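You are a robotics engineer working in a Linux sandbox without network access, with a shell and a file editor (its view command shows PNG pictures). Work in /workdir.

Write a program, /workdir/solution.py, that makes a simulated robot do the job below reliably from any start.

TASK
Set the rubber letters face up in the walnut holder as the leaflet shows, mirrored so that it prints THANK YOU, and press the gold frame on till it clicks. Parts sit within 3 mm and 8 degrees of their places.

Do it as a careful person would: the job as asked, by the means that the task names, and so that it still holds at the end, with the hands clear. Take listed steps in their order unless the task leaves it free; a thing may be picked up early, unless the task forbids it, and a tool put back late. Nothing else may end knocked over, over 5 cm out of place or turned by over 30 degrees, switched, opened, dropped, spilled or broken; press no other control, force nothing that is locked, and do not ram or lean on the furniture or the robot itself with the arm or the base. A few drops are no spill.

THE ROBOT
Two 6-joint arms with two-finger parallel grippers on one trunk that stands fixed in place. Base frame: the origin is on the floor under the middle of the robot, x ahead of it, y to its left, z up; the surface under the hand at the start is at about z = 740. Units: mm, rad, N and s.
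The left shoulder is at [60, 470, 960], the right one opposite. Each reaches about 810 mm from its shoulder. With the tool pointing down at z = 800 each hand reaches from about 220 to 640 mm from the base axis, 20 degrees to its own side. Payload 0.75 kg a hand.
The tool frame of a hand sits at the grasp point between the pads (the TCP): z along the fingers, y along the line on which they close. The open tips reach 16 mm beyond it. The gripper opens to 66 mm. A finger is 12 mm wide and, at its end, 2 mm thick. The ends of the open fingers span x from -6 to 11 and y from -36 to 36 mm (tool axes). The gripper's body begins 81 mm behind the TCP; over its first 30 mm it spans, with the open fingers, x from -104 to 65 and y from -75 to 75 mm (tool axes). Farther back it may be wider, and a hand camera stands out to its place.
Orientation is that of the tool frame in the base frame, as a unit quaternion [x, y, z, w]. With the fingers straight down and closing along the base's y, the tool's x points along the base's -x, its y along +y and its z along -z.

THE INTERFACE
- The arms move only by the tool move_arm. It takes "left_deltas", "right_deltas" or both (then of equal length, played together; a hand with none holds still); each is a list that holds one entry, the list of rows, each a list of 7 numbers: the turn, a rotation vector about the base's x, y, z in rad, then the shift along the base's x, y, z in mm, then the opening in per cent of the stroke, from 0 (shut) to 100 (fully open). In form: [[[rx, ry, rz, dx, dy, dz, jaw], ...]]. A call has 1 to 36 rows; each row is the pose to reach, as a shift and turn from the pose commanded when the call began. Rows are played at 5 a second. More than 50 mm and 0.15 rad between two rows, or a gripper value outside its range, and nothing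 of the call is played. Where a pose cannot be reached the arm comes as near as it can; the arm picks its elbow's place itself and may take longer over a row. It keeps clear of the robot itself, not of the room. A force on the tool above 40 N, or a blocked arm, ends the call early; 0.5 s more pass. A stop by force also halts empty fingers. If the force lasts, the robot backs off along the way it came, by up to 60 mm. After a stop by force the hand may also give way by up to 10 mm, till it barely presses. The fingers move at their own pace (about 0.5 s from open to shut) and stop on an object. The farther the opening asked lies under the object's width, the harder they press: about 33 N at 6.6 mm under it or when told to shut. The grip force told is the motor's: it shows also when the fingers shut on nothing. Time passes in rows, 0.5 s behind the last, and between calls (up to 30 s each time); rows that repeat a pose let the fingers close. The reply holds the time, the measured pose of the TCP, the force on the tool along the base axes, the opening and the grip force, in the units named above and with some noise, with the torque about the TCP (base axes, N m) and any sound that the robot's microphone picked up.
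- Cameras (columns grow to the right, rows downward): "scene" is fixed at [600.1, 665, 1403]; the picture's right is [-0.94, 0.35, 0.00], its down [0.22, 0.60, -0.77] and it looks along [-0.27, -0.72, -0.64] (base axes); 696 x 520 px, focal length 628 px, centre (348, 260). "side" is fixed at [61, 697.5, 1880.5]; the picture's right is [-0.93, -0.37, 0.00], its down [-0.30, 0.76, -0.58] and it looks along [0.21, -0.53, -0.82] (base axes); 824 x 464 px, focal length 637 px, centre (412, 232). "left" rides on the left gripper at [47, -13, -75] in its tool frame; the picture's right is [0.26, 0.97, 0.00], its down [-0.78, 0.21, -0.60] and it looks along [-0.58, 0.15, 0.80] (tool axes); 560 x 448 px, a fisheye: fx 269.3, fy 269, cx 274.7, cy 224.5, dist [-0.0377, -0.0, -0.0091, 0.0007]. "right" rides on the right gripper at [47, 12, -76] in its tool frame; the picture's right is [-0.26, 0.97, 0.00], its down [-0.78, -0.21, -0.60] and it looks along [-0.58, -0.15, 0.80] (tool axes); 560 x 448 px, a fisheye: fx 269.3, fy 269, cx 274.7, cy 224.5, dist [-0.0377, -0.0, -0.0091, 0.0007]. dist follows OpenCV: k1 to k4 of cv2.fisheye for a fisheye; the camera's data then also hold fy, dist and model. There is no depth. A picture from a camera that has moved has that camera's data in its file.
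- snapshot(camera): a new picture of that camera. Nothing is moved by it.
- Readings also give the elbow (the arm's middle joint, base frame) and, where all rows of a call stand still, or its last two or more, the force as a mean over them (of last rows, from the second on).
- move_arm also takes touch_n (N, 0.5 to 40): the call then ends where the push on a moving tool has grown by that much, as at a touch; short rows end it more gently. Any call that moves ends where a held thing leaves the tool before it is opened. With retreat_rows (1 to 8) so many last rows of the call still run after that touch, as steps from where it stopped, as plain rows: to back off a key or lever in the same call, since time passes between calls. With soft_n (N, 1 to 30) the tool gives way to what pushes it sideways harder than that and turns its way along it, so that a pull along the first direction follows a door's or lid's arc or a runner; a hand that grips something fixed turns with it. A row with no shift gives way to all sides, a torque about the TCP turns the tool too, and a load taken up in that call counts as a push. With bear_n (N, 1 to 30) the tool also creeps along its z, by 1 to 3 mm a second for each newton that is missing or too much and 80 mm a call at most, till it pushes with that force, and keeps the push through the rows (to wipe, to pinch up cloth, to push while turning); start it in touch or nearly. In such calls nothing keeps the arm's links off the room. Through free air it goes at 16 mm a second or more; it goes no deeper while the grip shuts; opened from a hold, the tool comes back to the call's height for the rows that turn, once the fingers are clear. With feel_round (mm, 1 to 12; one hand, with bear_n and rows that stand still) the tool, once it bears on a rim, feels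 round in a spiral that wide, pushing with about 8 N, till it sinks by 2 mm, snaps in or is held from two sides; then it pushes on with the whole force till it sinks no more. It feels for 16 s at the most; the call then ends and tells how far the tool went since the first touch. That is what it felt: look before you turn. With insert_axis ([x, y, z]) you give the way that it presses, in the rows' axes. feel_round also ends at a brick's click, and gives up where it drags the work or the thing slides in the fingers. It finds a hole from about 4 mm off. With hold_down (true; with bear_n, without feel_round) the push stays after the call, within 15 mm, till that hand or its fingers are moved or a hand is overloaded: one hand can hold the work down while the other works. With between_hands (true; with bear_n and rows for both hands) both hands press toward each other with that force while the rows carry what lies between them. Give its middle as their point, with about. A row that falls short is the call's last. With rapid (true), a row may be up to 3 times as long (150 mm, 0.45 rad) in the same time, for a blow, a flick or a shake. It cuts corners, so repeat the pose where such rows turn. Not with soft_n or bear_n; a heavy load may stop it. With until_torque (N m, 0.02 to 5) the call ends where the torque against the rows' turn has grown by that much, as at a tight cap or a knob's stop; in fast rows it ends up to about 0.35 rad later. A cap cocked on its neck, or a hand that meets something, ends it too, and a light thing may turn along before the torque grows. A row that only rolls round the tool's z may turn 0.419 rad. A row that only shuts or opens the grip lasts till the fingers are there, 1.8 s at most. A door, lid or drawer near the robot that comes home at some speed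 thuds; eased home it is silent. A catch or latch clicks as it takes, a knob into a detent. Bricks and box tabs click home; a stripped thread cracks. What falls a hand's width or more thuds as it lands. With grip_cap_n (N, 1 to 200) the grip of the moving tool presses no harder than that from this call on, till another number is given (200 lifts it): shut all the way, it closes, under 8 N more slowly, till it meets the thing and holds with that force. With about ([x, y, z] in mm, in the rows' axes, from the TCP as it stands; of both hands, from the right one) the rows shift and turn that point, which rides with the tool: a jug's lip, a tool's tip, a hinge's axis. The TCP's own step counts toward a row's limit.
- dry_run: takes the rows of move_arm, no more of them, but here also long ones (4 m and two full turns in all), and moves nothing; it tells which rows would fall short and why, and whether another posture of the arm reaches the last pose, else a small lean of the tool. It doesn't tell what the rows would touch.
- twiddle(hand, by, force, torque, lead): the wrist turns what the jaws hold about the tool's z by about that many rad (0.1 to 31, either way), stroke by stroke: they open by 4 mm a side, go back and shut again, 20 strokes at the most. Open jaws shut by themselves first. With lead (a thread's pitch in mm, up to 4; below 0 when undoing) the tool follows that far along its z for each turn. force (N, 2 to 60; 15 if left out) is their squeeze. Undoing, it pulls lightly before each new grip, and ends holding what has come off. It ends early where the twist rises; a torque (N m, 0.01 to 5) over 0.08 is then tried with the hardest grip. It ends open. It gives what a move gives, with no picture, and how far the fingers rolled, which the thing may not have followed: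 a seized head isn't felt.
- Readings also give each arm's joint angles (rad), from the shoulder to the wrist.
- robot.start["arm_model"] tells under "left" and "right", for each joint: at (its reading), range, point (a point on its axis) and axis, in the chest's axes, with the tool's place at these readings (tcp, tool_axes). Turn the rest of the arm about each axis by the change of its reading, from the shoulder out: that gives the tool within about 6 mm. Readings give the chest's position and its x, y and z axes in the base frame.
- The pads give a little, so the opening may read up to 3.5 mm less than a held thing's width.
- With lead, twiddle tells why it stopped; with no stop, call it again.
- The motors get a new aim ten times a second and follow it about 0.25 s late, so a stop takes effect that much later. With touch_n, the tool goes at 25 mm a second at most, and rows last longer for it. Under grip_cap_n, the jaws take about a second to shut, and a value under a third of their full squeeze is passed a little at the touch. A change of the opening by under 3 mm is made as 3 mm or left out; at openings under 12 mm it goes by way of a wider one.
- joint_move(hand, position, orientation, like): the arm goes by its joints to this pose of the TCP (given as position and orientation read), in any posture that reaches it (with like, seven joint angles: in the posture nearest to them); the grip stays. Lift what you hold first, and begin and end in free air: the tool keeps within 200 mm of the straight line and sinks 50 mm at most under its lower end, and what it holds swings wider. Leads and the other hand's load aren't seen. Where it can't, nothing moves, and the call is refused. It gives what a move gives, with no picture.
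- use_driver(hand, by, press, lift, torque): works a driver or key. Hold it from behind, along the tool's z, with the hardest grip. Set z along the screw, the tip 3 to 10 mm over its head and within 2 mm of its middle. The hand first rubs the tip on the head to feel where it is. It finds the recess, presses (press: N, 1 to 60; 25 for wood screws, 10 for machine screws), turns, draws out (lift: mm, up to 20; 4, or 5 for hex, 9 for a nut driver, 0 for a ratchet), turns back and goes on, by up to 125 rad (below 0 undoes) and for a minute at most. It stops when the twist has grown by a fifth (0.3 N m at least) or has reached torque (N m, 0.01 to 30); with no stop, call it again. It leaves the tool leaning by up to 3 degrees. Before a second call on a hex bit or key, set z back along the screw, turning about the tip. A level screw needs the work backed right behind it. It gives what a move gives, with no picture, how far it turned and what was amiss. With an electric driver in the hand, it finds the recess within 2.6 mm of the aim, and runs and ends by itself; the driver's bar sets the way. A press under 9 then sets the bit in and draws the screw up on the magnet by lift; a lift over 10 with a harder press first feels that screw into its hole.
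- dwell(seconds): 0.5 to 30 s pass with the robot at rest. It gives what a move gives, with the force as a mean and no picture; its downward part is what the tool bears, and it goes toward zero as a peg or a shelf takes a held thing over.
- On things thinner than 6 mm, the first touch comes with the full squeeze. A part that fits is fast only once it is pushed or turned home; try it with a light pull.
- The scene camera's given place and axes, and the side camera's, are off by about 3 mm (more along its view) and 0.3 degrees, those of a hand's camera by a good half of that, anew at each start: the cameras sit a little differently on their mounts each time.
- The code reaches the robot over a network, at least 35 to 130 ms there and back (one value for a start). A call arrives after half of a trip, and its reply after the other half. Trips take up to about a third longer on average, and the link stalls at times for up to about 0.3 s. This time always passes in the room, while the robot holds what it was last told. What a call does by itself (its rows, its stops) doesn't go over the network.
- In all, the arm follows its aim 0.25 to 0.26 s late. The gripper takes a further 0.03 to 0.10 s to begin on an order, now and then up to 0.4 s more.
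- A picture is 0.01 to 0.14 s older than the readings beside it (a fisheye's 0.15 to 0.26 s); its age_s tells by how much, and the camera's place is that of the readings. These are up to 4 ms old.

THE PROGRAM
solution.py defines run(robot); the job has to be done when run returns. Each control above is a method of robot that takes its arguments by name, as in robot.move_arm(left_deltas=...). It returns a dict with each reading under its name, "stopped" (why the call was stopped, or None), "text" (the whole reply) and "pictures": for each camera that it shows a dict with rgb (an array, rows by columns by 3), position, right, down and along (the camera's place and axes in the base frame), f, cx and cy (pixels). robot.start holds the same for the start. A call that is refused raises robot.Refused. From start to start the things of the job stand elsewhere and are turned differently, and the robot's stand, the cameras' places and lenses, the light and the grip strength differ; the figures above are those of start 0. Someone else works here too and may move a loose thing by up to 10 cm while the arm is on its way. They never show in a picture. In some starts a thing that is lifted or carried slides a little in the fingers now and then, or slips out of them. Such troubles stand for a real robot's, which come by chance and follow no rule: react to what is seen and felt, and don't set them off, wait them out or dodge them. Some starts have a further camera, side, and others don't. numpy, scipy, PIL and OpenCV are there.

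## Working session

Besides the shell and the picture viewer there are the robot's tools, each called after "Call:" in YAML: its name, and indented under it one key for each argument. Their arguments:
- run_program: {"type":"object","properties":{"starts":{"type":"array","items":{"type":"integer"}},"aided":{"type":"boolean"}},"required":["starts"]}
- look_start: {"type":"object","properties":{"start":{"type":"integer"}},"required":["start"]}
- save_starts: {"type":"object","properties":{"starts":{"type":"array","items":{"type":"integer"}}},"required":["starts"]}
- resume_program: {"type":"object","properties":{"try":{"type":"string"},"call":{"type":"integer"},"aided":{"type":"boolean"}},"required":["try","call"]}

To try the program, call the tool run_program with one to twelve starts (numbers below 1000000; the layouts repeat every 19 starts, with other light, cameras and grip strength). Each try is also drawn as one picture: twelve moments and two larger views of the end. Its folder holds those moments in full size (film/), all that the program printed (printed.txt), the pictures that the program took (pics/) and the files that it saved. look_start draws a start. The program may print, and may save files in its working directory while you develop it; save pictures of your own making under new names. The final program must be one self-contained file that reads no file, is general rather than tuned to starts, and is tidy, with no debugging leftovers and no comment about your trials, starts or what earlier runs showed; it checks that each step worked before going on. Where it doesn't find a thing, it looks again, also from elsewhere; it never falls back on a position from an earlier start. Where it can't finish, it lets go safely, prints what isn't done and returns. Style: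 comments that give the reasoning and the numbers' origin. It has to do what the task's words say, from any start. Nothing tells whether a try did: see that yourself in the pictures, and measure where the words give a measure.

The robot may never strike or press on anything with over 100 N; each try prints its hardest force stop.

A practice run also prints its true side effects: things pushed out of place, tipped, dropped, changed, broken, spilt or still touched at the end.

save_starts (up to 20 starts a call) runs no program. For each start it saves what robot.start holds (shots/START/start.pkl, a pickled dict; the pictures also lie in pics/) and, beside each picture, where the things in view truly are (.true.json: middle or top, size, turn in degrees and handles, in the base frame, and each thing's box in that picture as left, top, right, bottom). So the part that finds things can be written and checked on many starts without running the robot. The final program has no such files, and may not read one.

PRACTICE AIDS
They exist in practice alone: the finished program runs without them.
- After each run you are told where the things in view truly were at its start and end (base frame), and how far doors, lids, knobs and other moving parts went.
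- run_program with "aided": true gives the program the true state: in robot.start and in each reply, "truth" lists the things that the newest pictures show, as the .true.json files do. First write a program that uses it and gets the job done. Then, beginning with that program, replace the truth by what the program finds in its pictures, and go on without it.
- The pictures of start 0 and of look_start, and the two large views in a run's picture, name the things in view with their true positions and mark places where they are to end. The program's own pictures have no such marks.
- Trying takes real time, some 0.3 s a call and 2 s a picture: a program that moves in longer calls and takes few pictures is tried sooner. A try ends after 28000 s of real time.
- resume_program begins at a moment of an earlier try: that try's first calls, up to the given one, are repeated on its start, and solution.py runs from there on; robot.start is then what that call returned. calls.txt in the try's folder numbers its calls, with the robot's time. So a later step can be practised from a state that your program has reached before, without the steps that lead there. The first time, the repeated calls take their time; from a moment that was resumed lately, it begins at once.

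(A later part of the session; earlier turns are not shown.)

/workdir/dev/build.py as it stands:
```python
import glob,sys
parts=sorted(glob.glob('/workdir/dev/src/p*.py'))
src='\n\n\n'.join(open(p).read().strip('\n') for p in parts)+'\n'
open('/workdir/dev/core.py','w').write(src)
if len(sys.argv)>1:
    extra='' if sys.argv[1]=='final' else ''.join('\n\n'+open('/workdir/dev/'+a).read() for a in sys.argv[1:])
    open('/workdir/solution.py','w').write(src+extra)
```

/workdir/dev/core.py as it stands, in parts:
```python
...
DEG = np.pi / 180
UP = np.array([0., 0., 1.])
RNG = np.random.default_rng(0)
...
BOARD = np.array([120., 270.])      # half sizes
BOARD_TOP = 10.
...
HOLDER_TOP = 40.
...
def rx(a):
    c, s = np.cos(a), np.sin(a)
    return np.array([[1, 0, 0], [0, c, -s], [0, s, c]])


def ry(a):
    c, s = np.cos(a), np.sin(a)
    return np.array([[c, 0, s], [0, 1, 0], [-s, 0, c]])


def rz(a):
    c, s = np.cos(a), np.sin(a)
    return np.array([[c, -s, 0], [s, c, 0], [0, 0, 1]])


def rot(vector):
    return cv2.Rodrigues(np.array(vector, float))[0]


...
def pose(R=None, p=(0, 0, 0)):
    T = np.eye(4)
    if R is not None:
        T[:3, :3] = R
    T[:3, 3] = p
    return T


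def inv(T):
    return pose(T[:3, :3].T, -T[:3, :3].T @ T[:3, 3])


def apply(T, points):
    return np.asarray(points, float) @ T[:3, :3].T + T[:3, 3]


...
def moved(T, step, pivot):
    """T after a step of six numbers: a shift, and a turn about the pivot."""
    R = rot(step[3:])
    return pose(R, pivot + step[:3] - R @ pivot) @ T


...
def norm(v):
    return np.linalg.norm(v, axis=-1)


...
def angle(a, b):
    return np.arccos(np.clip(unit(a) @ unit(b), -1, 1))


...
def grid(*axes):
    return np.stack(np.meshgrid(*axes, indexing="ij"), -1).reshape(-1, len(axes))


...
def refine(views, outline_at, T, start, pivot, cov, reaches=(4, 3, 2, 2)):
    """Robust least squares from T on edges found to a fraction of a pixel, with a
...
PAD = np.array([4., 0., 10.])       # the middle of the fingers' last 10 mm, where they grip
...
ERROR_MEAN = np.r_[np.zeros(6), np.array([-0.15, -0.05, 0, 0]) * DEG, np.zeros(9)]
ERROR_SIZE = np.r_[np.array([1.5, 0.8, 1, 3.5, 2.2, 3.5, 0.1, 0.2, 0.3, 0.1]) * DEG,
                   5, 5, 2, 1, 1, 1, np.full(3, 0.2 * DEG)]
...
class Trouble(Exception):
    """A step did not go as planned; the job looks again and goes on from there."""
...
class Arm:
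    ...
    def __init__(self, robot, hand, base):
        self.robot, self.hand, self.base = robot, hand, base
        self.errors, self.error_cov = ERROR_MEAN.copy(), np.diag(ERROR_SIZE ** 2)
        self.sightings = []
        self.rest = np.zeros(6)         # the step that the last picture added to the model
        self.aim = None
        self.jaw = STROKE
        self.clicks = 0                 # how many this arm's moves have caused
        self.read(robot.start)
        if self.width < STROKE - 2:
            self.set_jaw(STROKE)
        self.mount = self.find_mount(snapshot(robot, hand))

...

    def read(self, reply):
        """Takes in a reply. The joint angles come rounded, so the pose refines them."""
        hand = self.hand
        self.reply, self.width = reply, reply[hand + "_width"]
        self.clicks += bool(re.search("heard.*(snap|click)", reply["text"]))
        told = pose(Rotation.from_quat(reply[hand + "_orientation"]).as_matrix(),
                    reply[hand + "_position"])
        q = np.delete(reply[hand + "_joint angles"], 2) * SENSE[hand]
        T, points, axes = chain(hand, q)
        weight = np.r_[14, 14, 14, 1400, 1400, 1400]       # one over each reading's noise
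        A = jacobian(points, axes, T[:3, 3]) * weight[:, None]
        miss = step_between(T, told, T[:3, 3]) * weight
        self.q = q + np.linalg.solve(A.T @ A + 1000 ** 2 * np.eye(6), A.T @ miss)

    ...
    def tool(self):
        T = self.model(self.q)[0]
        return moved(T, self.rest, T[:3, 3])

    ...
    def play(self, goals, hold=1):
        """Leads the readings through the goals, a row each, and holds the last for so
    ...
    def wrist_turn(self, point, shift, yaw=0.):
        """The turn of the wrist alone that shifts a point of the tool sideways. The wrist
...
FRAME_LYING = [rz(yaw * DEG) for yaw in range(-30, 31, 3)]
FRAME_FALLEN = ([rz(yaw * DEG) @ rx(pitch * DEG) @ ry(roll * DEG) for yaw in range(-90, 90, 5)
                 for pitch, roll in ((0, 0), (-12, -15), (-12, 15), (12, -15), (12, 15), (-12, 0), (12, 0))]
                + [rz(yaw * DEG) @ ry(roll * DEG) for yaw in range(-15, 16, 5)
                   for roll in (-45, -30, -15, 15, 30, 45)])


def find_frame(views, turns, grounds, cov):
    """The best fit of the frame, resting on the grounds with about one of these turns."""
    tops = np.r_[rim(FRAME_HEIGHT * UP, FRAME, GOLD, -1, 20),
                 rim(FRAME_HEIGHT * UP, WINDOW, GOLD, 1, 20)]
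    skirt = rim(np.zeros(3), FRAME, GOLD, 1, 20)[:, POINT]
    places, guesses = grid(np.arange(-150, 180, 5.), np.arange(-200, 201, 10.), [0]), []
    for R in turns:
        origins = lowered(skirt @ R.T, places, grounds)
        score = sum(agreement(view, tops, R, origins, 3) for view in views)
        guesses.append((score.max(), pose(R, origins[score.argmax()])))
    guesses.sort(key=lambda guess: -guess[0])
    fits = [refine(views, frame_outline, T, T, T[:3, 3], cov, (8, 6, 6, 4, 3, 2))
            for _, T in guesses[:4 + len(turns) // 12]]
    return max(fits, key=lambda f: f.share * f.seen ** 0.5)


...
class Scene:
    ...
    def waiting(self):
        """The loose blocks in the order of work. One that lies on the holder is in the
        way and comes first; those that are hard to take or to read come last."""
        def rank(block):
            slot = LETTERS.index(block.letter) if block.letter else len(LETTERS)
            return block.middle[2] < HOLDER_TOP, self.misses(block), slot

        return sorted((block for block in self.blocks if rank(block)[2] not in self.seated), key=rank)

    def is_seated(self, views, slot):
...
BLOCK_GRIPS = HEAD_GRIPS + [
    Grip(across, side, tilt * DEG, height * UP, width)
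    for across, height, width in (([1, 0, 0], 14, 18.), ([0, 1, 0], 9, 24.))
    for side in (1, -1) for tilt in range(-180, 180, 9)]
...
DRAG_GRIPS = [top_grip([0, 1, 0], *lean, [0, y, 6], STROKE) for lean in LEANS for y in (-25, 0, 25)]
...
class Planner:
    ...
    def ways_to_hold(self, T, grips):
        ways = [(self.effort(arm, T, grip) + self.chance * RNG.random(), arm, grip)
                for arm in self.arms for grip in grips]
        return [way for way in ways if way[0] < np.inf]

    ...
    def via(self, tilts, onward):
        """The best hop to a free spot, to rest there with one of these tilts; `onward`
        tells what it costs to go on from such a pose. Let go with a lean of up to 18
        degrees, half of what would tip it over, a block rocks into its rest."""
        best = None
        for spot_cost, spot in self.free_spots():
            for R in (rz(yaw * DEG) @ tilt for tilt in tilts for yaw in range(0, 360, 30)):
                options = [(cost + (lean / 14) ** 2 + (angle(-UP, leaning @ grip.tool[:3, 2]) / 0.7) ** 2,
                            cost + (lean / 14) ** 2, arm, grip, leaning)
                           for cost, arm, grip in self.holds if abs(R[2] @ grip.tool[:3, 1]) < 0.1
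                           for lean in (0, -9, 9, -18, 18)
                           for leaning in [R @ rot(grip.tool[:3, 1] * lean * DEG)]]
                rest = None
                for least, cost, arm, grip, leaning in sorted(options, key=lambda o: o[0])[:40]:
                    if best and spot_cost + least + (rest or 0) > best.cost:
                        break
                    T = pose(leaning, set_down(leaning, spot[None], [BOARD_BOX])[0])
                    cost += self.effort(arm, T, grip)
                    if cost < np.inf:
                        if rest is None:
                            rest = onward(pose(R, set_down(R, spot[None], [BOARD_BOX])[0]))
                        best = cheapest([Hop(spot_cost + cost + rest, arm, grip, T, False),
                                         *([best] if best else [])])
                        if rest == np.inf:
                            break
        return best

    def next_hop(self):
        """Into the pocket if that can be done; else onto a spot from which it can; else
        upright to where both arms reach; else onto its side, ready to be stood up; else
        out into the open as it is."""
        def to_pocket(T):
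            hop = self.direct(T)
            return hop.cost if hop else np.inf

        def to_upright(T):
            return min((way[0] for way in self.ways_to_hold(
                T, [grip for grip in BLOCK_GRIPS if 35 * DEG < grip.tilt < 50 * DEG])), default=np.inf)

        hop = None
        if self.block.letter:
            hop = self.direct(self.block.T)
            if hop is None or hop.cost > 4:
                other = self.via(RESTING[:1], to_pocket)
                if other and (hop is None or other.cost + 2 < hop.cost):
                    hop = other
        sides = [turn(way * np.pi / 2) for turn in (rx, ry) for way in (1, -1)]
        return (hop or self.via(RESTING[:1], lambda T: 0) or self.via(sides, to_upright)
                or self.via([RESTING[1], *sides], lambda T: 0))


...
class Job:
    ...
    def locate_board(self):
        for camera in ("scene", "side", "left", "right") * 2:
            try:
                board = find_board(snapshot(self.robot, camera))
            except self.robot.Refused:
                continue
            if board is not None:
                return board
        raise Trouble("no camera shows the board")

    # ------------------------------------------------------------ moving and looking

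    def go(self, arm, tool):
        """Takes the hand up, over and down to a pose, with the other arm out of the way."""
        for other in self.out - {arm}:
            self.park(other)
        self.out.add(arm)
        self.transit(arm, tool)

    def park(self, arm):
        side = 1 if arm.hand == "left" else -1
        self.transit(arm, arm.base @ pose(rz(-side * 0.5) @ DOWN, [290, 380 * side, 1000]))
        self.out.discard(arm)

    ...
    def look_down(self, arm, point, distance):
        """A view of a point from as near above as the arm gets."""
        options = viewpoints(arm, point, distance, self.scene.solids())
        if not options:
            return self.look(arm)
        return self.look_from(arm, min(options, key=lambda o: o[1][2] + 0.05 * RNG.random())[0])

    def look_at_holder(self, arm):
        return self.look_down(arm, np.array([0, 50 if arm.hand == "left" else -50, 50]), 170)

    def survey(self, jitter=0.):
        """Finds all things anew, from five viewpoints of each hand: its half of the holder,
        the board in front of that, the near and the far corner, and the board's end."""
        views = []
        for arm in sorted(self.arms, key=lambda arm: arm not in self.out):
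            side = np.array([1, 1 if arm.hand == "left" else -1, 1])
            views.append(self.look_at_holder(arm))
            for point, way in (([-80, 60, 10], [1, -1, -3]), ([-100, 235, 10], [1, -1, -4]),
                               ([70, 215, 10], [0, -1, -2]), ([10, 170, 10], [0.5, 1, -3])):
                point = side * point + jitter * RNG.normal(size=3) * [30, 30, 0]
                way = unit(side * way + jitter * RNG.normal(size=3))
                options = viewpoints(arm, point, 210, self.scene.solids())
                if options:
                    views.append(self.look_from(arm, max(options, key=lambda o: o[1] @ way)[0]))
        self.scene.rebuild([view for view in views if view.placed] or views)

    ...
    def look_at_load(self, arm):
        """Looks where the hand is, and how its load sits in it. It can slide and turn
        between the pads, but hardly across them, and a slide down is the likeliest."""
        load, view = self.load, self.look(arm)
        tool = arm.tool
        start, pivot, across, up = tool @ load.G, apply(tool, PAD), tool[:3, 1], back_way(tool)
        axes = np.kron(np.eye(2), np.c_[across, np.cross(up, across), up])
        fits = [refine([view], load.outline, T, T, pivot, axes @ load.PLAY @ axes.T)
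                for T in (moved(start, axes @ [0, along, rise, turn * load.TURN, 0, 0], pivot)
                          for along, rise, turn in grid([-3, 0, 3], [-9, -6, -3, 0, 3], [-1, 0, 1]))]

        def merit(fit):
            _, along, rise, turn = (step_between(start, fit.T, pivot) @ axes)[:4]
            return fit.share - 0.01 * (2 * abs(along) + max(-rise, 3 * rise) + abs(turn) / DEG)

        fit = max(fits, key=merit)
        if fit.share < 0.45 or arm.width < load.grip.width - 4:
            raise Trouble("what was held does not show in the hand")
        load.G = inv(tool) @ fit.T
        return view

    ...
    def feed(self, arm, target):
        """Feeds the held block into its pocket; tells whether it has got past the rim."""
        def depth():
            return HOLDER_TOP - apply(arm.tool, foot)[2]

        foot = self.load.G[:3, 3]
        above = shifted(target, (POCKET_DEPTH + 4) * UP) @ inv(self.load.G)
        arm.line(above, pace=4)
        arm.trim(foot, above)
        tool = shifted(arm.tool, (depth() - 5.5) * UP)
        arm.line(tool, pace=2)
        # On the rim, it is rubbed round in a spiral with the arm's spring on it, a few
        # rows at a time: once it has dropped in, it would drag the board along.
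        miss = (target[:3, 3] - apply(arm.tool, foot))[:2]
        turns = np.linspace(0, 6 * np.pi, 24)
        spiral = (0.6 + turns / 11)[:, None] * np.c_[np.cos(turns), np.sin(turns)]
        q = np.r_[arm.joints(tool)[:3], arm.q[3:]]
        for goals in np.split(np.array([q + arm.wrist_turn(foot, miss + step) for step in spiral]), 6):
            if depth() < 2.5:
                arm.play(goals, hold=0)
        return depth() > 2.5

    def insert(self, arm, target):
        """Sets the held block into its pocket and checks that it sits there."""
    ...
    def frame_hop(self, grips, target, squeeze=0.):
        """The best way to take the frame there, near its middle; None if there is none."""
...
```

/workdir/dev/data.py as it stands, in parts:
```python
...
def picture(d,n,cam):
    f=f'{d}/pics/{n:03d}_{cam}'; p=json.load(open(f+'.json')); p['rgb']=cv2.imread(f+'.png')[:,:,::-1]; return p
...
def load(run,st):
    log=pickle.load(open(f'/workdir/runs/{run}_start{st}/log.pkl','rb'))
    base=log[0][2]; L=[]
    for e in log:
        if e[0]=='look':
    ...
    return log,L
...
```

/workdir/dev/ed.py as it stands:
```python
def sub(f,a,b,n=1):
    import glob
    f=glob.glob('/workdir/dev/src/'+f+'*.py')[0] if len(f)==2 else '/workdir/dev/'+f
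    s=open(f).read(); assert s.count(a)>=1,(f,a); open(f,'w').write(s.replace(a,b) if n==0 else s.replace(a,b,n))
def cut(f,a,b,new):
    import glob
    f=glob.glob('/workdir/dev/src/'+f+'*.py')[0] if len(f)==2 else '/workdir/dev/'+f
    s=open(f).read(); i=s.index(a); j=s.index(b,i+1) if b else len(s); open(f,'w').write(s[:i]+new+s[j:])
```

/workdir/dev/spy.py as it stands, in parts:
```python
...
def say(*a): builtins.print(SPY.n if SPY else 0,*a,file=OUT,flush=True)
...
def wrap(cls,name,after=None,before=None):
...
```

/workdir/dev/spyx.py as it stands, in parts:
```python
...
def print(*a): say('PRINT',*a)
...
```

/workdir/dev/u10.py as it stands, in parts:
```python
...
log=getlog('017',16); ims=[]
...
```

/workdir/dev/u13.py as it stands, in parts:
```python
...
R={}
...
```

```bash
cd /workdir/dev && sed -n 301,530p src/pa_job.py; cat spy.py
```

```text
        self.release(arm)
        self.scene.seated.add(slot)
        if not self.scene.is_seated([self.look(arm)], slot):
            raise Trouble(f"{load.letter} does not seem to sit right")

    def hook(self, arm, target, end):
        """Lowers one end of the held frame first, 2 mm too far out, draws its skirt against
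        the holder's end, and tips the other end down. So the holder sets its place
        lengthwise, and the rails close over the letters one after the other."""
        corner, outward = FRAME_SEAT[:3, 3] + [0, end * FRAME[1], 0], np.array([0, end, 0])
        pitch = np.array([-end * 3 * DEG, 0, 0])        # keeps the other end 12 mm higher
        point = apply(self.load.G @ inv(target), corner)
        above = moved(target, np.r_[2 * outward + 13 * UP, pitch], corner) @ inv(self.load.G)
        arm.line(above, pace=4)
        arm.trim(point, above, 2 * FRAME[1])
        arm.line(shifted(arm.tool, (corner[2] + 4 - apply(arm.tool, point)[2]) * UP), pace=2)
        arm.trim(point, shifted(above, -3.5 * outward), 2 * FRAME[1])
        # The wrist tips sooner than the arm follows, which would swing the frame out again.
        step = np.r_[-3 * UP - 2.5 * outward, -pitch]
        arm.line(moved(arm.tool, step, apply(arm.tool, point)), pace=2)

    def recover(self):
        """Frees the hands: a load is set down on the board, empty fingers rise."""
        for arm in self.out:
            if self.load and arm.width > 8:
                arm.line(shifted(arm.tool, 30 * UP))
                self.put_away(arm)
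            else:
                self.load = None
                arm.set_jaw(min(max(arm.width + 8, arm.jaw), STROKE))
                arm.line(shifted(arm.tool, max(80 - arm.tool[2, 3], 0) * UP))

    def put_away(self, arm):
        """Lets the load go just above a free place, however it is turned."""
        load, solids = self.load, self.scene.solids()
        cost, tool = min(((cost + effort(arm, T @ inv(load.G), load.grip.opening, solids, 3),
                           T @ inv(load.G)) for cost, T in load.places(self.scene, arm)),
                         key=lambda option: option[0])
        if cost < np.inf:
            self.go(arm, shifted(tool, HOVER * UP))
            arm.line(tool, pace=6)
        self.release(arm)

    # ------------------------------------------------------------ the steps

    def advance(self):
        """Makes one hop toward getting a block into its pocket. Tight grips are for when
        no block has an easy one, and at last the fingers may nudge a neighbour aside."""
        scene = self.scene
        if scene.doubtful and len(scene.waiting()) < len(self.missing()):
            self.inspect(scene.doubtful.pop(0))
            return
        for grips, squeeze in ((BLOCK_GRIPS, 0), (TIGHT_GRIPS, 0), (TIGHT_GRIPS, 2.5)):
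            for block in scene.waiting():
                if not block.inspected and (block.letter == "H" or not block.upright):
                    self.inspect(block.middle, block)
                    return
                more = TIGHT_GRIPS if scene.misses(block) > 1 and grips is BLOCK_GRIPS else []
                hop = Planner(scene, self.arms, block, grips + more, squeeze).next_hop()
                if hop:
                    return self.make_hop(block, hop)
        raise Trouble("no grip fits a block" if scene.waiting() else "a block is nowhere to be seen")

    def make_hop(self, block, hop):
        scene = self.scene
        # Just to move it, it does no harm if the fingers catch the foot instead of the head.
        widths = [hop.grip.width] + ([] if hop.final else [2 * FOOT[1, 1]])
        scene.missed.append(block.middle)           # struck out once it is in the hand
        self.pick(hop.arm, Load(hop.grip, block.letter), block.T, scene.blockers(block), widths)
        scene.missed.pop()
        scene.blocks.remove(block)
        (self.insert if hop.final else self.stage)(hop.arm, hop.target)

    def frame_hop(self, grips, target, squeeze=0.):
        """The best way to take the frame there, near its middle; None if there is none."""
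        T = self.scene.frame
        solids = self.scene.solids(without=T)
        target = target if T[0, 0] > 0 else target @ HALF_TURN
        return cheapest(
            Hop(sum(effort(arm, P @ grip.tool, grip.opening, solids, squeeze) for P in (T, target))
                + (apply(grip.tool, PAD)[1] / 45) ** 2 + 0.2 * RNG.random(), arm, grip, target, True)
            for arm in self.arms for grip in grips)

    def drag_frame(self):
        """Drags the frame over the board to lie alongside the holder, a finger's way off."""
        scene, T = self.scene, self.scene.frame
        hop = self.frame_hop(DRAG_GRIPS, pose(p=[np.copysign(80, T[0, 3]), T[1, 3], BOARD_TOP]), 1.5)
        if hop is None:
            raise Trouble("no grip fits the frame")
        arm, grip = hop.arm, hop.grip
        view = self.look_from(arm, shifted(T @ grip.tool, HOVER * UP))
        T = FrameLoad(grip).find(view, T, scene.blockers(without=T))
        arm.line(T @ grip.tool, pace=5)
        arm.line(hop.target @ grip.tool, pace=5)
        arm.line(shifted(arm.tool, 3 * HOVER * UP))
        scene.frame = hop.target
        self.check_holder()

    def lay_frame(self):
        """Lays the frame over the letters and lets it down onto their shoulders."""
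        scene, T = self.scene, self.scene.frame
        hop = self.frame_hop(FRAME_GRIPS, FRAME_SEAT)
        if hop is None:
            return self.drag_frame()
        arm, load, target = hop.arm, FrameLoad(hop.grip), hop.target
        for each in self.arms:
            each.clicks = 0
        self.pick(arm, load, T, scene.blockers(without=T), [hop.grip.width])
        scene.frame = None
        # From beside the holder, one picture shows the frame and all that it will hide.
        self.go(arm, shifted(target, [np.copysign(45, T[0, 3]), 0, 32]) @ inv(load.G))
        self.look_at_load(arm)
        for end in (1, -1) * 3:
            arm.line(shifted(target, 22 * UP) @ inv(load.G), pace=8)
            self.look_at_frame(arm)
            self.hook(arm, target, end)
            if self.look_at_frame(arm) < 4.5:   # at 7 mm its skirt would stand on the holder
                break
            arm.line(shifted(arm.tool, 18 * UP))
        else:
            raise Trouble("the frame does not go over the letters")
        scene.frame, self.presses = self.release(arm), 0

    def look_at_frame(self, arm):
        """Tells how high the held frame is above its seat."""
        view = self.look_at_load(arm)
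        place_by_letters(arm, view, self.load.boxes(arm.tool @ self.load.G))
        return frame_height(arm.tool @ self.load.G)

    def press_frame(self):
        """Presses on the middle of the frame's rails, harder each time, until it clicks."""
        solids = self.scene.solids(without=self.scene.frame)
        cost, arm, tool = min(((effort(arm, tool, PRESS_OPENING, solids) + 0.2 * RNG.random(),
                                arm, tool) for arm in self.arms for tool in PRESS_POSES),
                              key=lambda option: option[0])
        if cost == np.inf:
            raise Trouble("no hand gets onto the frame")
        self.presses += 1
        arm.jaw = PRESS_OPENING
        self.go(arm, shifted(tool, HOVER * UP))
        self.look(arm)
        arm.line(shifted(tool, 6 * UP), pace=8)
        arm.trim(PAD, tool)
        arm.line(shifted(arm.tool, (tool[2, 3] - 1 - arm.tool[2, 3]) * UP), pace=2)
        for newtons in (18, 25, 32):    # push fits take up to 30 N; the arm stops at 40
            if not self.clicked():
                arm.push(PAD, newtons)
        arm.line(shifted(tool, HOVER * UP))
        if not self.clicked():
            raise Trouble("the frame does not click")

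    def clicked(self):
        return any(arm.clicks for arm in self.arms)

    def check_holder(self):
        """Looks at letters and frame with both hands."""
        arms = sorted(self.arms, key=lambda arm: arm not in self.out)
        views = [self.look_at_holder(arm) for arm in arms]
        self.scene.frame = self.scene.locate_frame(views)
        self.scene.check_seats([view for view in views if view.placed])

    def missing(self):
        return [slot for slot in range(9) if slot not in self.scene.seated]

    def step(self):
        """Does the next thing that is to be done."""
        scene = self.scene
        if self.missing():
            self.advance()
            if not self.missing():
                self.check_holder()
        elif scene.frame is None:
            raise Trouble("the frame is nowhere to be seen")
        elif frame_height(scene.frame) < 6 and self.presses < 3:
            self.press_frame()
        else:
            self.lay_frame()

    def work(self):
        """Goes step by step until the frame has clicked. After any trouble it frees the
        hands and looks at everything anew, from other viewpoints."""
        troubles, lost = 0, True
        for _ in range(90):
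            try:
                if lost:
                    if troubles:
                        self.recover()
                    self.survey(jitter=0.5 * bool(troubles))
                    lost = False
                if self.clicked() and not self.missing():
                    self.check_holder()
                    return
                self.step()
            except (Trouble, self.robot.Refused) as trouble:
                print(f"Looking again: {trouble}.")
                troubles, lost = troubles + 1, True
                if troubles > 12:
                    return

    def finish(self):
        """Lets go of whatever is held and takes both arms away."""
        for step in [self.recover] + [functools.partial(self.park, arm) for arm in self.out]:
            try:
                step()
            except (Trouble, self.robot.Refused) as trouble:
                print(f"While clearing away: {trouble}.")

    def undone(self):
        """What is left to do. The click vouches for a frame that the last look missed."""
        frame = self.scene.frame
        on = self.clicked() if frame is None else frame_height(frame) < 6
        return ([f"set the {LETTERS[slot]}" for slot in self.missing()]
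                + ([] if on else ["put the frame on"])
                + ([] if self.clicked() else ["press the frame till it clicks"]))


def run(robot):
    try:
        job = Job(robot)
    except Trouble as trouble:
        print(f"Nothing is done: {trouble}.")
        return
    job.work()
    job.finish()
    undone = job.undone()
    print("Not done: " + "; ".join(undone) + "." if undone else "The stamp is set and closed.")
import pickle, traceback, time, builtins
np.set_printoptions(precision=1, suppress=True, linewidth=200)
LOG=[]; SPY=None
OUT=open('out.txt','w')
def say(*a): builtins.print(SPY.n if SPY else 0,*a,file=OUT,flush=True)
def print(*a): say('PRINT',*a)
NAMES=dict(zip(LETTERS,['letter t block','letter h block','letter a block','letter n block','letter k block','maple leaf block','letter y block','letter o block','letter u block']))
class Spy:
    def __init__(s,r): s.r=r; s.start=r.start; s.Refused=r.Refused; s.truth={}; s.take(r.start); s.n=0
    def take(s,o):
        for t in o.get('truth') or []: s.truth[t['name']]=t
    def __getattr__(s,n):
        def f(**k):
            o=getattr(s.r,n)(**k); s.take(o); s.last=o; s.n+=1
            for l in o.get('text','').split('\n'):
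                if any(w in l.lower() for w in ('sound','click','thud','heard','short')): say('   SOUND',l[:200])
            if o.get('stopped'): say('   STOPPED',str(o['stopped'])[:200])
            return o
        return f
def wrap(cls,name,after=None,before=None):
    old=getattr(cls,name) if isinstance(cls,type) else cls[name]
    def new(*a,**k):
        b=before(*a,**k) if before else None
        r=old(*a,**k)
        if after: after(r,b,*a,**k)
        return r
    if isinstance(cls,type): setattr(cls,name,new)
    else: cls[name]=new
def ps(T): return f"{apply(T,MIDDLE).round()} z{T[:3,2].round(2).tolist()} yaw{np.arctan2(T[1,0],T[0,0])/DEG:.0f}"
def ds(a,b,p):
    d=step_between(a,b,p); return f"{d[:3]} {d[3:]/DEG}"
def after_look(v,b,job,arm):
    v.n=SPY.n
    LOG.append(('look',SPY.n,arm.hand,v.T,arm.tool,arm.width,v.placed,arm.q,job.load and job.load.G,dict(SPY.truth),set(job.scene.seated),job.scene.frame,job.scene.leaflet,[(k.letter,k.T) for k in job.scene.blocks]))
    d=norm(step_between(b,arm.tool,apply(b,PAD))[:3])
    if not v.placed or d>2.5: say('     look',arm.hand,'placed' if v.placed else 'NOT PLACED','%.1f'%d)
wrap(Job,'look',after_look,lambda job,arm:arm.tool)
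def after_rebuild(r,t,sc,views):
    say('scene %.0fs'%(time.process_time()-t),'views',len(views),'seated',sorted(sc.seated),'frame',sc.frame is not None and sc.frame[:3,3],'leaflet',sc.leaflet is not None and sc.leaflet[:2,3],'doubt',[p[:2].tolist() for p in sc.doubtful],'|',' '.join(str(b.letter) if b.T[2,2]>.98 else f'{b.letter}:{ps(b.T)}' for b in sc.blocks))
wrap(Scene,'rebuild',after_rebuild,lambda *a:time.process_time())
wrap(globals(),'find_lying',lambda r,b,views,p,*a:say('     lying',[getattr(v,'n',0) for v in views],p,'%.2f'%r[1],r[0].letter,ps(r[0].T)))
wrap(Planner,'next_hop',lambda h,t,pl:say('plan',pl.block.letter,ps(pl.block.T),'%.0fs'%(time.process_time()-t),'holds',len(pl.holds),*([] if h is None else ['->',h.arm.hand,'w%d'%h.grip.width,'tilts %.0f %.0f'%tuple(np.arccos(-(T@h.grip.tool)[2,2])/DEG for T in (pl.block.T,h.target)),'cost %.1f'%h.cost,'SEAT' if h.final else ps(h.target)])),lambda *a:time.process_time())
wrap(Job,'pick',lambda r,b,job,arm,load,T,bl,w:say('  picked: calls',SPY.n-b,'grip',ds(inv(load.grip.tool),job.load.G,PAD),'w',arm.width),lambda *a:SPY.n)
wrap(Arm,'set_jaw',lambda r,b,arm,w: w==0 and not 15.5<arm.width<18 and say('     shut on',arm.width))
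wrap(Job,'look_at_load',lambda r,b,job,arm:say('  load',ds(b,job.load.G,PAD)),lambda job,arm:job.load.G)
wrap(Job,'feed',lambda r,b,job,arm,target:say('  feed',r,'calls',SPY.n-b,'at',(arm.tool@job.load.G-target)[:3,3],'F',np.array(arm.reply[arm.hand+'_force'])),lambda *a:SPY.n)
def after_play(way,b,arm,goals,hold=1):
    LOG.append(('play',SPY.n,arm.hand,b,np.array(goals),arm.aim,arm.q,arm.tool,arm.reply[arm.hand+'_force']))
wrap(Arm,'play',after_play,lambda arm,*a,**k:arm.q.copy())
def after_jaw(r,b,arm,w):
    if w==0: LOG.append(('jaw',SPY.n,arm.hand,arm.tool,arm.width))
wrap(Arm,'set_jaw',after_jaw)
def truth_of(name):
    t=[x for k,x in SPY.truth.items() if name in k]; h=[x for k,x in SPY.truth.items() if 'holder' in k]
    return (np.array(t[0]['centre'])-[*h[0]['centre'][:2],740],t[0].get('tilt'),t[0].get('foot_top_z')) if t and h else ''
wrap(Job,'look_at_frame',lambda r,b,job,arm:say('  frame h %.1f'%r,apply(arm.tool@job.load.G,[0,0,7]),rotvec((arm.tool@job.load.G)[:3,:3]@(rz(0) if (arm.tool@job.load.G)[0,0]>0 else rz(np.pi)))/DEG,'true',*truth_of('frame')))
wrap(Arm,'push',lambda r,b,arm,p,n:say('  push',n,apply(arm.tool,p),arm.reply[arm.hand+'_force']))
wrap(Job,'press_frame',lambda r,b,job:say('pressed',SPY.n-b),lambda job:SPY.n)
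wrap(Job,'drag_frame',lambda r,b,job:say('dragged',*truth_of('frame')))
wrap(Job,'lay_frame',lambda r,b,job:say('laid',job.scene.frame[:3,3],'%.1f'%frame_height(job.scene.frame)))
wrap(Job,'check_holder',lambda r,b,job:say('holder',job.missing(),job.scene.frame is not None and (job.scene.frame[:3,3],round(frame_height(job.scene.frame),1))))
go=run
def run(robot):
    global SPY
    SPY=Spy(robot)
    if robot.start['time']>5 and SPY.truth:
        def init(s,old=Scene.__init__):
            old(s); s.seated={k for k,l in enumerate(LETTERS) if abs(SPY.truth.get(NAMES[l],{'centre':[0,0,0]})['centre'][2]-782)<2}
        Scene.__init__=init
    try: go(SPY)
    except Exception: say(traceback.format_exc()); builtins.print('EXC')
    finally: say('END cpu %.0f'%time.process_time()); pickle.dump(LOG,open('log.pkl','wb'))
```

```bash
cd /workdir/dev && cat > /tmp/e.py <<'EOF'
import sys; sys.path.insert(0,'/workdir/dev')
from ed import *
cut('p5','FRAME_FALLEN = (','def find_frame','''FRAME_FALLEN = ([rz(yaw * DEG) @ rx(pitch * DEG) @ ry(roll * DEG) for yaw in range(-90, 90, 5)
                 for pitch, roll in [(0, 0), *grid([-12, 12], [-15, 0, 15])]]
                + [rz(yaw * DEG) @ ry(roll * DEG) for yaw in range(-15, 16, 5)
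                   for roll in (-45, -30, -15, 15, 30, 45)])


''')
sub('p8','''        return sorted((block for block in self.blocks if rank(block)[2] not in self.seated), key=rank)
''','''        loose = [block for block in self.blocks if rank(block)[2] not in self.seated]
        return sorted(loose, key=rank)
''')
cut('p9','                options = [(cost + (lean','                rest = None','''                # The tool's tilt is quick to reckon, so it serves to sort the options.
                options = [(cost + (angle(-UP, leaning @ grip.tool[:3, 2]) / 0.7) ** 2,
                            cost, arm, grip, leaning)
                           for held, arm, grip in self.holds if abs(R[2] @ grip.tool[:3, 1]) < 0.1
                           for lean in (0, -9, 9, -18, 18)
                           for cost in [held + (lean / 14) ** 2]
                           for leaning in [R @ rot(grip.tool[:3, 1] * lean * DEG)]]
''')
cut('p9','            return min((way[0] for way in self.ways_to_hold(','        hop = None','''            grips = [grip for grip in BLOCK_GRIPS if 35 * DEG < grip.tilt < 50 * DEG]
            return min((way[0] for way in self.ways_to_hold(T, grips)), default=np.inf)

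''')
sub('pa','''        fits = [refine([view], load.outline, T, T, pivot, axes @ load.PLAY @ axes.T)
                for T in (moved(start, axes @ [0, along, rise, turn * load.TURN, 0, 0], pivot)
                          for along, rise, turn in grid([-3, 0, 3], [-9, -6, -3, 0, 3], [-1, 0, 1]))]
''','''        slides = grid([0], [-3, 0, 3], [-9, -6, -3, 0, 3], [-load.TURN, 0, load.TURN], [0], [0])
        fits = [refine([view], load.outline, T, T, pivot, axes @ load.PLAY @ axes.T)
                for T in (moved(start, axes @ slide, pivot) for slide in slides)]
''')
sub('pa','''        for goals in np.split(np.array([q + arm.wrist_turn(foot, miss + step) for step in spiral]), 6):
            if depth() < 2.5:
                arm.play(goals, hold=0)
''','''        goals = np.array([q + arm.wrist_turn(foot, miss + step) for step in spiral])
        for few in np.split(goals, 6):
            if depth() < 2.5:
                arm.play(few, hold=0)
''')
sub('pa','''        raise Trouble("no grip fits a block" if scene.waiting() else "a block is nowhere to be seen")
''','''        raise Trouble("no grip fits a block" if scene.waiting() else "a block does not show")
''')
sub('pa','''                + (apply(grip.tool, PAD)[1] / 45) ** 2 + 0.2 * RNG.random(), arm, grip, target, True)
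''','''                + (apply(grip.tool, PAD)[1] / 45) ** 2 + 0.2 * RNG.random(),
                arm, grip, target, True)
''')
sub('pa','''        hop = self.frame_hop(DRAG_GRIPS, pose(p=[np.copysign(80, T[0, 3]), T[1, 3], BOARD_TOP]), 1.5)
''','''        alongside = pose(p=[np.copysign(80, T[0, 3]), T[1, 3], BOARD_TOP])
        hop = self.frame_hop(DRAG_GRIPS, alongside, squeeze=1.5)
''')
EOF
python3 /tmp/e.py && python3 build.py && awk 'length>100{print FILENAME":"FNR": "$0}' src/*.py; python3 -c "import core; print(len(core.FRAME_FALLEN))"; ls ../runs | tr '\n' ' '; ls ../runs/017_start4 ../runs/017_start4/film
```

```text
294
002_start12 003_start12 004_start12 004_start17 004_start2 004_start7 005_start12 006_start12 006_start15 006_start2 006_start4 006_start6 006_start9 007_start12 007_start4 007_start6 008_start12 008_start2 008_start4 008_start6 009_start12 010_start12 011_start12 012_start12 012_start3 013_start4 014_start4 015_start0 015_start12 015_start16 015_start2 015_start6 015_start9 016_start1 016_start10 016_start11 016_start13 016_start14 016_start15 016_start17 016_start18 016_start3 016_start5 016_start7 016_start8 017_start0 017_start10 017_start12 017_start13 017_start16 017_start2 017_start29 017_start32 017_start33 017_start4 017_start6 017_start9 018_start13 019_start10 020_start6 ../runs/017_start4:
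calls.txt
film
film.png
log.pkl
out.txt
pics
printed.txt
solution.py

../runs/017_start4/film:
00_0s.png
01_18s.png
02_47s.png
03_89s.png
04_119s.png
05_150s.png
06_189s.png
07_250s.png
08_310s.png
09_396s.png
10_506s.png
11_607s.png
```

```bash
cd /workdir/dev && cat > /tmp/jumps.py <<'EOF'
import pickle,glob,numpy as np
for f in sorted(glob.glob('/workdir/runs/*/log.pkl')):
    try: L=pickle.load(open(f,'rb'))
    except Exception as e: continue
    looks=[l for l in L if l[0]=='look' and len(l)>=14 and isinstance(l[9],dict)]
    if not looks: continue
    first={}; out=[]
    for l in looks:
        for k,t in l[9].items():
            c=np.array(t['centre'])
            if k not in first: first[k]=c
    last={k:np.array(t['centre']) for k,t in looks[-1][9].items()}
    for k in last:
        if 'block' in k or 'frame' in k: continue
        d=np.linalg.norm(last[k]-first[k])
        if d>3: out.append((k,round(d)))
    print(f.split('/')[3],len(looks),out)
EOF
python3 /tmp/jumps.py | awk '$3!="[]"' | head -30; grep -h "Looking again" ../runs/0{1,2}*/out.txt | sed 's/^[0-9]* //' | sort | uniq -c | sort -rn | head -20
```

```text
     13 PRINT Looking again: the frame is nowhere to be seen.
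     12 PRINT Looking again: the fingers do not get hold of a part.
     10 PRINT Looking again: no grip fits the frame.
      9 PRINT Looking again: a block is not where it was.
      7 PRINT Looking again: T is nowhere to be seen.
      4 PRINT Looking again: the frame does not click.
      3 PRINT Looking again: the right arm was stopped (a row fell short).
      3 PRINT Looking again: H is nowhere to be seen.
      2 PRINT Looking again: K is nowhere to be seen.
      1 PRINT Looking again: what was held does not show in the hand.
      1 PRINT Looking again: the right arm did not get where it was sent.
      1 PRINT Looking again: the left arm was stopped (stopped in row 6 (left hand): the held thing left the tool; the commanded pose is now the measured one).
      1 PRINT Looking again: the frame does not go over the letters.
      1 PRINT Looking again: a block that was set down does not show.
      1 PRINT Looking again: a block is nowhere to be seen.
      1 PRINT Looking again: U does not seem to sit right.
      1 PRINT Looking again: O is nowhere to be seen.
      1 PRINT Looking again: N is nowhere to be seen.
      1 PRINT Looking again: A is nowhere to be seen.Traceback (most recent call last):
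  File "/tmp/jumps.py", line 5, in <module>
    looks=[l for l in L if l[0]=='look' and len(l)>=14 and isinstance(l[9],dict)]
                           ~^^^
KeyError: 0
```

```bash
cd /workdir/dev && sed -i "s/if l\[0\]=='look'/if isinstance(l,tuple) and l[0]=='look'/" /tmp/jumps.py && python3 /tmp/jumps.py | head -50; python3 - <<'EOF'
import pickle
L=pickle.load(open('/workdir/runs/017_start4/log.pkl','rb'))
l=[l for l in L if l[0]=='look'][-1]
print(list(l[9]))
EOF
grep -l "not where it was" ../runs/0*/out.txt
```

```text
008_start12 103 []
008_start2 90 []
008_start4 85 []
008_start6 131 []
013_start4 52 []
015_start0 103 []
015_start12 191 []
015_start16 290 [('leaflet', 4)]
015_start2 99 []
015_start6 75 []
015_start9 82 []
016_start1 97 []
016_start10 231 []
016_start11 84 [('walnut stamp holder', 4)]
016_start13 222 []
016_start14 123 []
016_start15 85 []
016_start17 85 []
016_start18 95 []
016_start3 116 []
016_start5 90 []
016_start7 84 []
016_start8 88 []
017_start0 133 []
017_start10 92 []
017_start12 62 []
017_start13 72 []
017_start16 90 []
017_start2 77 []
017_start29 130 []
017_start32 74 []
017_start33 92 []
017_start4 82 []
017_start6 75 []
017_start9 70 []
018_start13 26 []
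020_start6 50 []
['letter t block', 'letter h block', 'letter a block', 'letter n block', 'letter k block', 'maple leaf block', 'letter y block', 'letter o block', 'letter u block', 'gold retaining frame', 'walnut stamp holder', 'letter stamp board', 'leaflet', 'leaf-stamped t-shirt']
../runs/008_start12/out.txt
../runs/008_start4/out.txt
../runs/008_start6/out.txt
../runs/013_start4/out.txt
../runs/015_start0/out.txt
../runs/015_start2/out.txt
../runs/016_start5/out.txt
../runs/016_start7/out.txt
../runs/017_start0/out.txt
../runs/017_start29/out.txt
../runs/017_start4/out.txt
```

```bash
cd /workdir/dev && cat > /tmp/e.py <<'EOF'
import sys; sys.path.insert(0,'/workdir/dev')
from ed import *
cut('p4','''        self.robot, self.hand, self.base = robot, hand, base''','''        self.aim = None''','''        self.robot, self.hand = robot, hand
        self.begin_learning(base)
''')
sub('p4','''    def read(self, reply):''','''    def begin_learning(self, base):
        """Starts from the bare readings, with the robot's base at this pose."""
        self.base = base
        self.errors, self.error_cov = ERROR_MEAN.copy(), np.diag(ERROR_SIZE ** 2)
        self.sightings = []
        self.rest = np.zeros(6)         # the step that the last picture added to the model

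    def read(self, reply):''')
sub('pa','''        raise Trouble("no camera shows the board")
''','''        raise Trouble("no camera shows the board")

    def follow_board(self):
        """Finds the board anew, with the arms out of the picture. If it lies elsewhere by
        more than the cameras disagree, someone has shifted it with all that is on it."""
        for arm in list(self.out):
            self.park(arm)
        base, corners = inv(self.locate_board()), grid(*np.c_[-BOARD, BOARD], [0])
        if norm(apply(base @ inv(self.arms[0].base), corners) - corners).max() > 15:
            self.scene.leaflet = None
            for arm in self.arms:
                arm.begin_learning(base)
            for arm in self.arms:
                self.look_down(arm, HOLDER_TOP * UP, 280)
''')
sub('pa','''            views.append(self.look_at_holder(arm))
            for point, way''','''            views.append(self.look_at_holder(arm))
            if not views[-1].placed:
                self.follow_board()
                raise Trouble("the holder is not where it was")
            for point, way''')
EOF
python3 /tmp/e.py; grep -c "NOT PLACED" ../runs/01[5-9]*/out.txt ../runs/02*/out.txt | grep -v ":0"; grep -h -B1 -A1 "NOT PLACED" ../runs/017*/out.txt | cut -c1-160 | head -30
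```

```text
../runs/015_start0/out.txt:1
../runs/015_start12/out.txt:1
../runs/015_start16/out.txt:45
../runs/015_start6/out.txt:3
../runs/016_start1/out.txt:3
../runs/016_start10/out.txt:2
../runs/016_start11/out.txt:2
../runs/016_start13/out.txt:8
../runs/016_start14/out.txt:8
../runs/016_start15/out.txt:1
../runs/016_start17/out.txt:1
../runs/016_start18/out.txt:2
../runs/016_start5/out.txt:4
../runs/016_start8/out.txt:1
../runs/017_start10/out.txt:2
../runs/017_start2/out.txt:1
../runs/017_start29/out.txt:2
../runs/017_start33/out.txt:1
../runs/017_start4/out.txt:1
../runs/017_start6/out.txt:1
../runs/020_start6/out.txt:1
160 plan O [-118. -253.   25.] z[-0.01, -0.0, 1.0] yaw-149 0s holds 26 -> right w18 tilts 15 16 cost 0.9 SEAT
163      look right NOT PLACED 0.0
166   picked: calls 6 grip [-1.8 -0.  -1.1] [-0.  -0.1  0. ] w 16.8
--
186      lying [186, 181, 183] [  72.8 -289.4    9.2] 1.11 None [  73. -290.    8.] z[-0.57, -0.82, 0.01] yaw-59
189      look left NOT PLACED 0.0
194      lying [189, 194, 192] [-143.5  191.1    9.2] 1.22 None [-143.  191.    9.] z[-0.99, 0.11, -0.01] yaw-17
--
183   feed True calls 5 at [-0.2  1.2  8.8] F [-0.6  0.3  4.5]
193      look right NOT PLACED 0.0
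196      lying [196, 193, 190] [-142.8 -162.6    9.1] 1.08 None [-143. -162.    9.] z[-0.85, 0.53, -0.01] yaw-89
--
162 plan O [-118. -253.   25.] z[-0.01, 0.0, 1.0] yaw-149 0s holds 27 -> right w18 tilts 16 16 cost 1.1 SEAT
165      look right NOT PLACED 0.0
168   picked: calls 6 grip [0.1 0.  0.4] [-0.   0.1  0. ] w 17.2
--
189      lying [183, 186, 189] [  72.9 -289.2    9.5] 1.17 None [  74. -289.    9.] z[-0.59, -0.81, 0.0] yaw159
196      look left NOT PLACED 0.0
199      lying [193, 196, 199] [-143.3  191.6    9.2] 0.96 None [-143.  192.   10.] z[-0.99, 0.11, -0.0] yaw-62
--
176 plan None [-119. -294.    9.] z[-0.59, -0.81, 0.0] yaw-47 1s holds 5 -> right w24 tilts 9 9 cost 1.9 [-92. -40.  19.] z[-0.87, 0.5, 0.0] yaw150
179      look right NOT PLACED 0.0
182      shut on 22.7
--
204      look left placed 3.8
207      look left NOT PLACED 0.0
209      lying [209, 204, 207] [-111.2  296.9    9.5] 1.31 None [-112.  299.    9.] z[0.02, 1.0, 0.0] yaw132
--
196 plan None [-102. -319.   13.] z[0.03, -0.0, -1.0] yaw-3 1s holds 11 -> right w18 tilts 45 36 cost 5.5 [-92. -80.  22.] z[-0.86, 0.49, -0.16] yaw60
199      look right NOT PLACED 0.0
```

```bash
cd /workdir/dev && cat > /tmp/e.py <<'EOF'
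import sys; sys.path.insert(0,'/workdir/dev')
from ed import *
sub('pa','''            if not views[-1].placed:
                self.follow_board()
                raise Trouble("the holder is not where it was")
''','''            if not views[-1].placed:
                self.follow_board()
''')
sub('pa','''                self.look_down(arm, HOLDER_TOP * UP, 280)
''','''                self.look_down(arm, HOLDER_TOP * UP, 280)
            raise Trouble("the board is not where it was")
''')
EOF
python3 /tmp/e.py
cat > shift.py <<'EOF'
def after_seat(r,b,job,arm,target):
    if len(job.scene.seated)==2 and not hasattr(job,'shifted'):
        job.shifted=True
        a=RNG.uniform(0,2*np.pi) if False else {0:0.7,1:2.4,2:4.0,3:5.2}[int(abs(SPY.start['left_position'][0])*10)%4]
        M=pose(rz(0.05),[70*np.cos(a),70*np.sin(a),0]); say('SHIFT',M[:2,3])
        for k in job.arms:
            k.base=M@k.base; k.sightings=[(q,M@T,i) for q,T,i in k.sightings]
wrap(Job,'insert',after_seat)
wrap(Job,'follow_board',None,lambda job:say('follow_board'))
EOF
python3 - <<'EOF'
s=open('/workdir/dev/spy.py').read()
i=s.index('go=run')
open('/workdir/dev/spy_shift.py','w').write(s[:i]+open('/workdir/dev/shift.py').read()+s[i:])
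EOF
python3 build.py spy_shift.py && python3 -m py_compile ../solution.py && echo ok
```

```text
ok
```

Call:
run_program:
  starts: [12,6]
  aided: true

```text
start 12: the program ran to its end; ended at 461 s after 217 calls; force stops 0; side effects: none; picture: runs/023_start12/film.png
truly, at the start (base frame, mm): letter t block middle [535.0, 139.0, 764.0], turned 72.0 degrees; letter h block middle [404.0, -310.0, 764.0], turned 95.0 degrees; letter a block middle [400.0, -259.0, 764.0], turned 83.0 degrees; letter n block middle [330.0, -55.0, 764.0], turned -55.0 degrees; letter k block middle [306.0, -223.0, 764.0], turned -130.0 degrees; maple leaf block middle [308.0, 105.0, 764.0], turned 176.0 degrees; letter y block middle [424.0, 74.0, 764.0], turned -147.0 degrees; letter o block middle [453.0, -252.0, 764.0], turned -58.0 degrees; letter u block middle [308.0, 187.0, 764.0], turned 61.0 degrees; gold retaining frame middle [505.0, -65.0, 757.0], turned -90.0 degrees; walnut stamp holder middle [420.0, -65.0, 765.0], turned -90.0 degrees; letter stamp board middle [420.0, -65.0, 749.0], turned -90.0 degrees; leaflet middle [660.0, -137.0, 873.0], turned -88.0 degrees; leaf-stamped t-shirt middle [448.0, -506.0, 770.0], its own corners (two of the hem, then the upper outer ends) [[467.0, -458.0, 742.0], [462.0, -523.0, 741.0], [465.0, -590.0, 741.0], [409.0, -444.0, 741.0]], the middle of its top edge [437.0, -559.0, 767.0], 21% lying open
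truly, at the end (base frame, mm): letter h block middle [419.0, -134.0, 782.0], turned -90.0 degrees; letter a block middle [400.0, -259.0, 764.0], turned 83.0 degrees; letter n block middle [330.0, -55.0, 764.0], turned -55.0 degrees; letter k block middle [306.0, -223.0, 764.0], turned -130.0 degrees; maple leaf block middle [308.0, 105.0, 764.0], turned 176.0 degrees; letter y block middle [424.0, 74.0, 764.0], turned -147.0 degrees; letter o block middle [453.0, -252.0, 764.0], turned -58.0 degrees; letter u block middle [308.0, 187.0, 764.0], turned 61.0 degrees; gold retaining frame middle [505.0, -65.0, 757.0], turned -90.0 degrees; leaf-stamped t-shirt middle [448.0, -506.0, 770.0], its own corners (two of the hem, then the upper outer ends) [[467.0, -458.0, 742.0], [462.0, -523.0, 741.0], [465.0, -590.0, 741.0], [409.0, -444.0, 741.0]], the middle of its top edge [437.0, -559.0, 767.0], 21% lying open; walnut stamp holder middle [420.0, -65.0, 765.0], turned -90.0 degrees; letter stamp board middle [420.0, -65.0, 749.0], turned -90.0 degrees

start 6: the program ran to its end; ended at 682 s after 325 calls; force stops 0; side effects: none; picture: runs/023_start6/film.png
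truly, at the start (base frame, mm): letter t block middle [502.0, 301.0, 764.0], turned 166.0 degrees; letter h block middle [314.0, -188.0, 764.0], turned -113.0 degrees; letter a block middle [469.0, -134.0, 764.0], turned 158.0 degrees; letter n block middle [346.0, 8.0, 764.0], turned 74.0 degrees; letter k block middle [318.0, -281.0, 754.0], turned 180.0 degrees; maple leaf block middle [326.0, 298.0, 764.0], turned 61.0 degrees; letter y block middle [351.0, 81.0, 764.0], turned -18.0 degrees; letter o block middle [415.0, -232.0, 764.0], turned -136.0 degrees; letter u block middle [530.0, 257.0, 764.0], turned 7.0 degrees; gold retaining frame middle [505.0, 35.0, 757.0], turned -90.0 degrees; walnut stamp holder middle [420.0, 35.0, 765.0], turned -90.0 degrees; letter stamp board middle [420.0, 35.0, 749.0], turned -90.0 degrees; leaflet middle [685.0, -26.0, 873.0], turned -92.0 degrees; leaf-stamped t-shirt middle [448.0, -406.0, 770.0], its own corners (two of the hem, then the upper outer ends) [[467.0, -358.0, 742.0], [462.0, -423.0, 741.0], [465.0, -490.0, 741.0], [409.0, -344.0, 741.0]], the middle of its top edge [437.0, -459.0, 767.0], 21% lying open
truly, at the end (base frame, mm): letter t block middle [419.0, -58.0, 782.0], turned -90.0 degrees; letter h block middle [419.0, -35.0, 782.0], turned -90.0 degrees; letter a block middle [419.0, -12.0, 782.0], turned -90.0 degrees; letter n block middle [420.0, 11.0, 782.0], turned -90.0 degrees; letter k block middle [419.0, 35.0, 782.0], turned -91.0 degrees; maple leaf block middle [419.0, 57.0, 782.0], turned -90.0 degrees; letter y block middle [419.0, 80.0, 782.0], turned -91.0 degrees; letter o block middle [419.0, 103.0, 782.0], turned 90.0 degrees; letter u block middle [419.0, 126.0, 782.0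], turned -90.0 degrees; gold retaining frame middle [420.0, 34.0, 780.0], turned -90.0 degrees; leaf-stamped t-shirt middle [448.0, -406.0, 770.0], its own corners (two of the hem, then the upper outer ends) [[467.0, -358.0, 742.0], [462.0, -423.0, 741.0], [465.0, -490.0, 741.0], [409.0, -344.0, 741.0]], the middle of its top edge [437.0, -459.0, 767.0], 21% lying open; folded yellow t-shirt middle [410.0, -711.0, 750.0], turned -91.0 degrees; walnut stamp holder middle [420.0, 34.0, 765.0], turned -90.0 degrees
```

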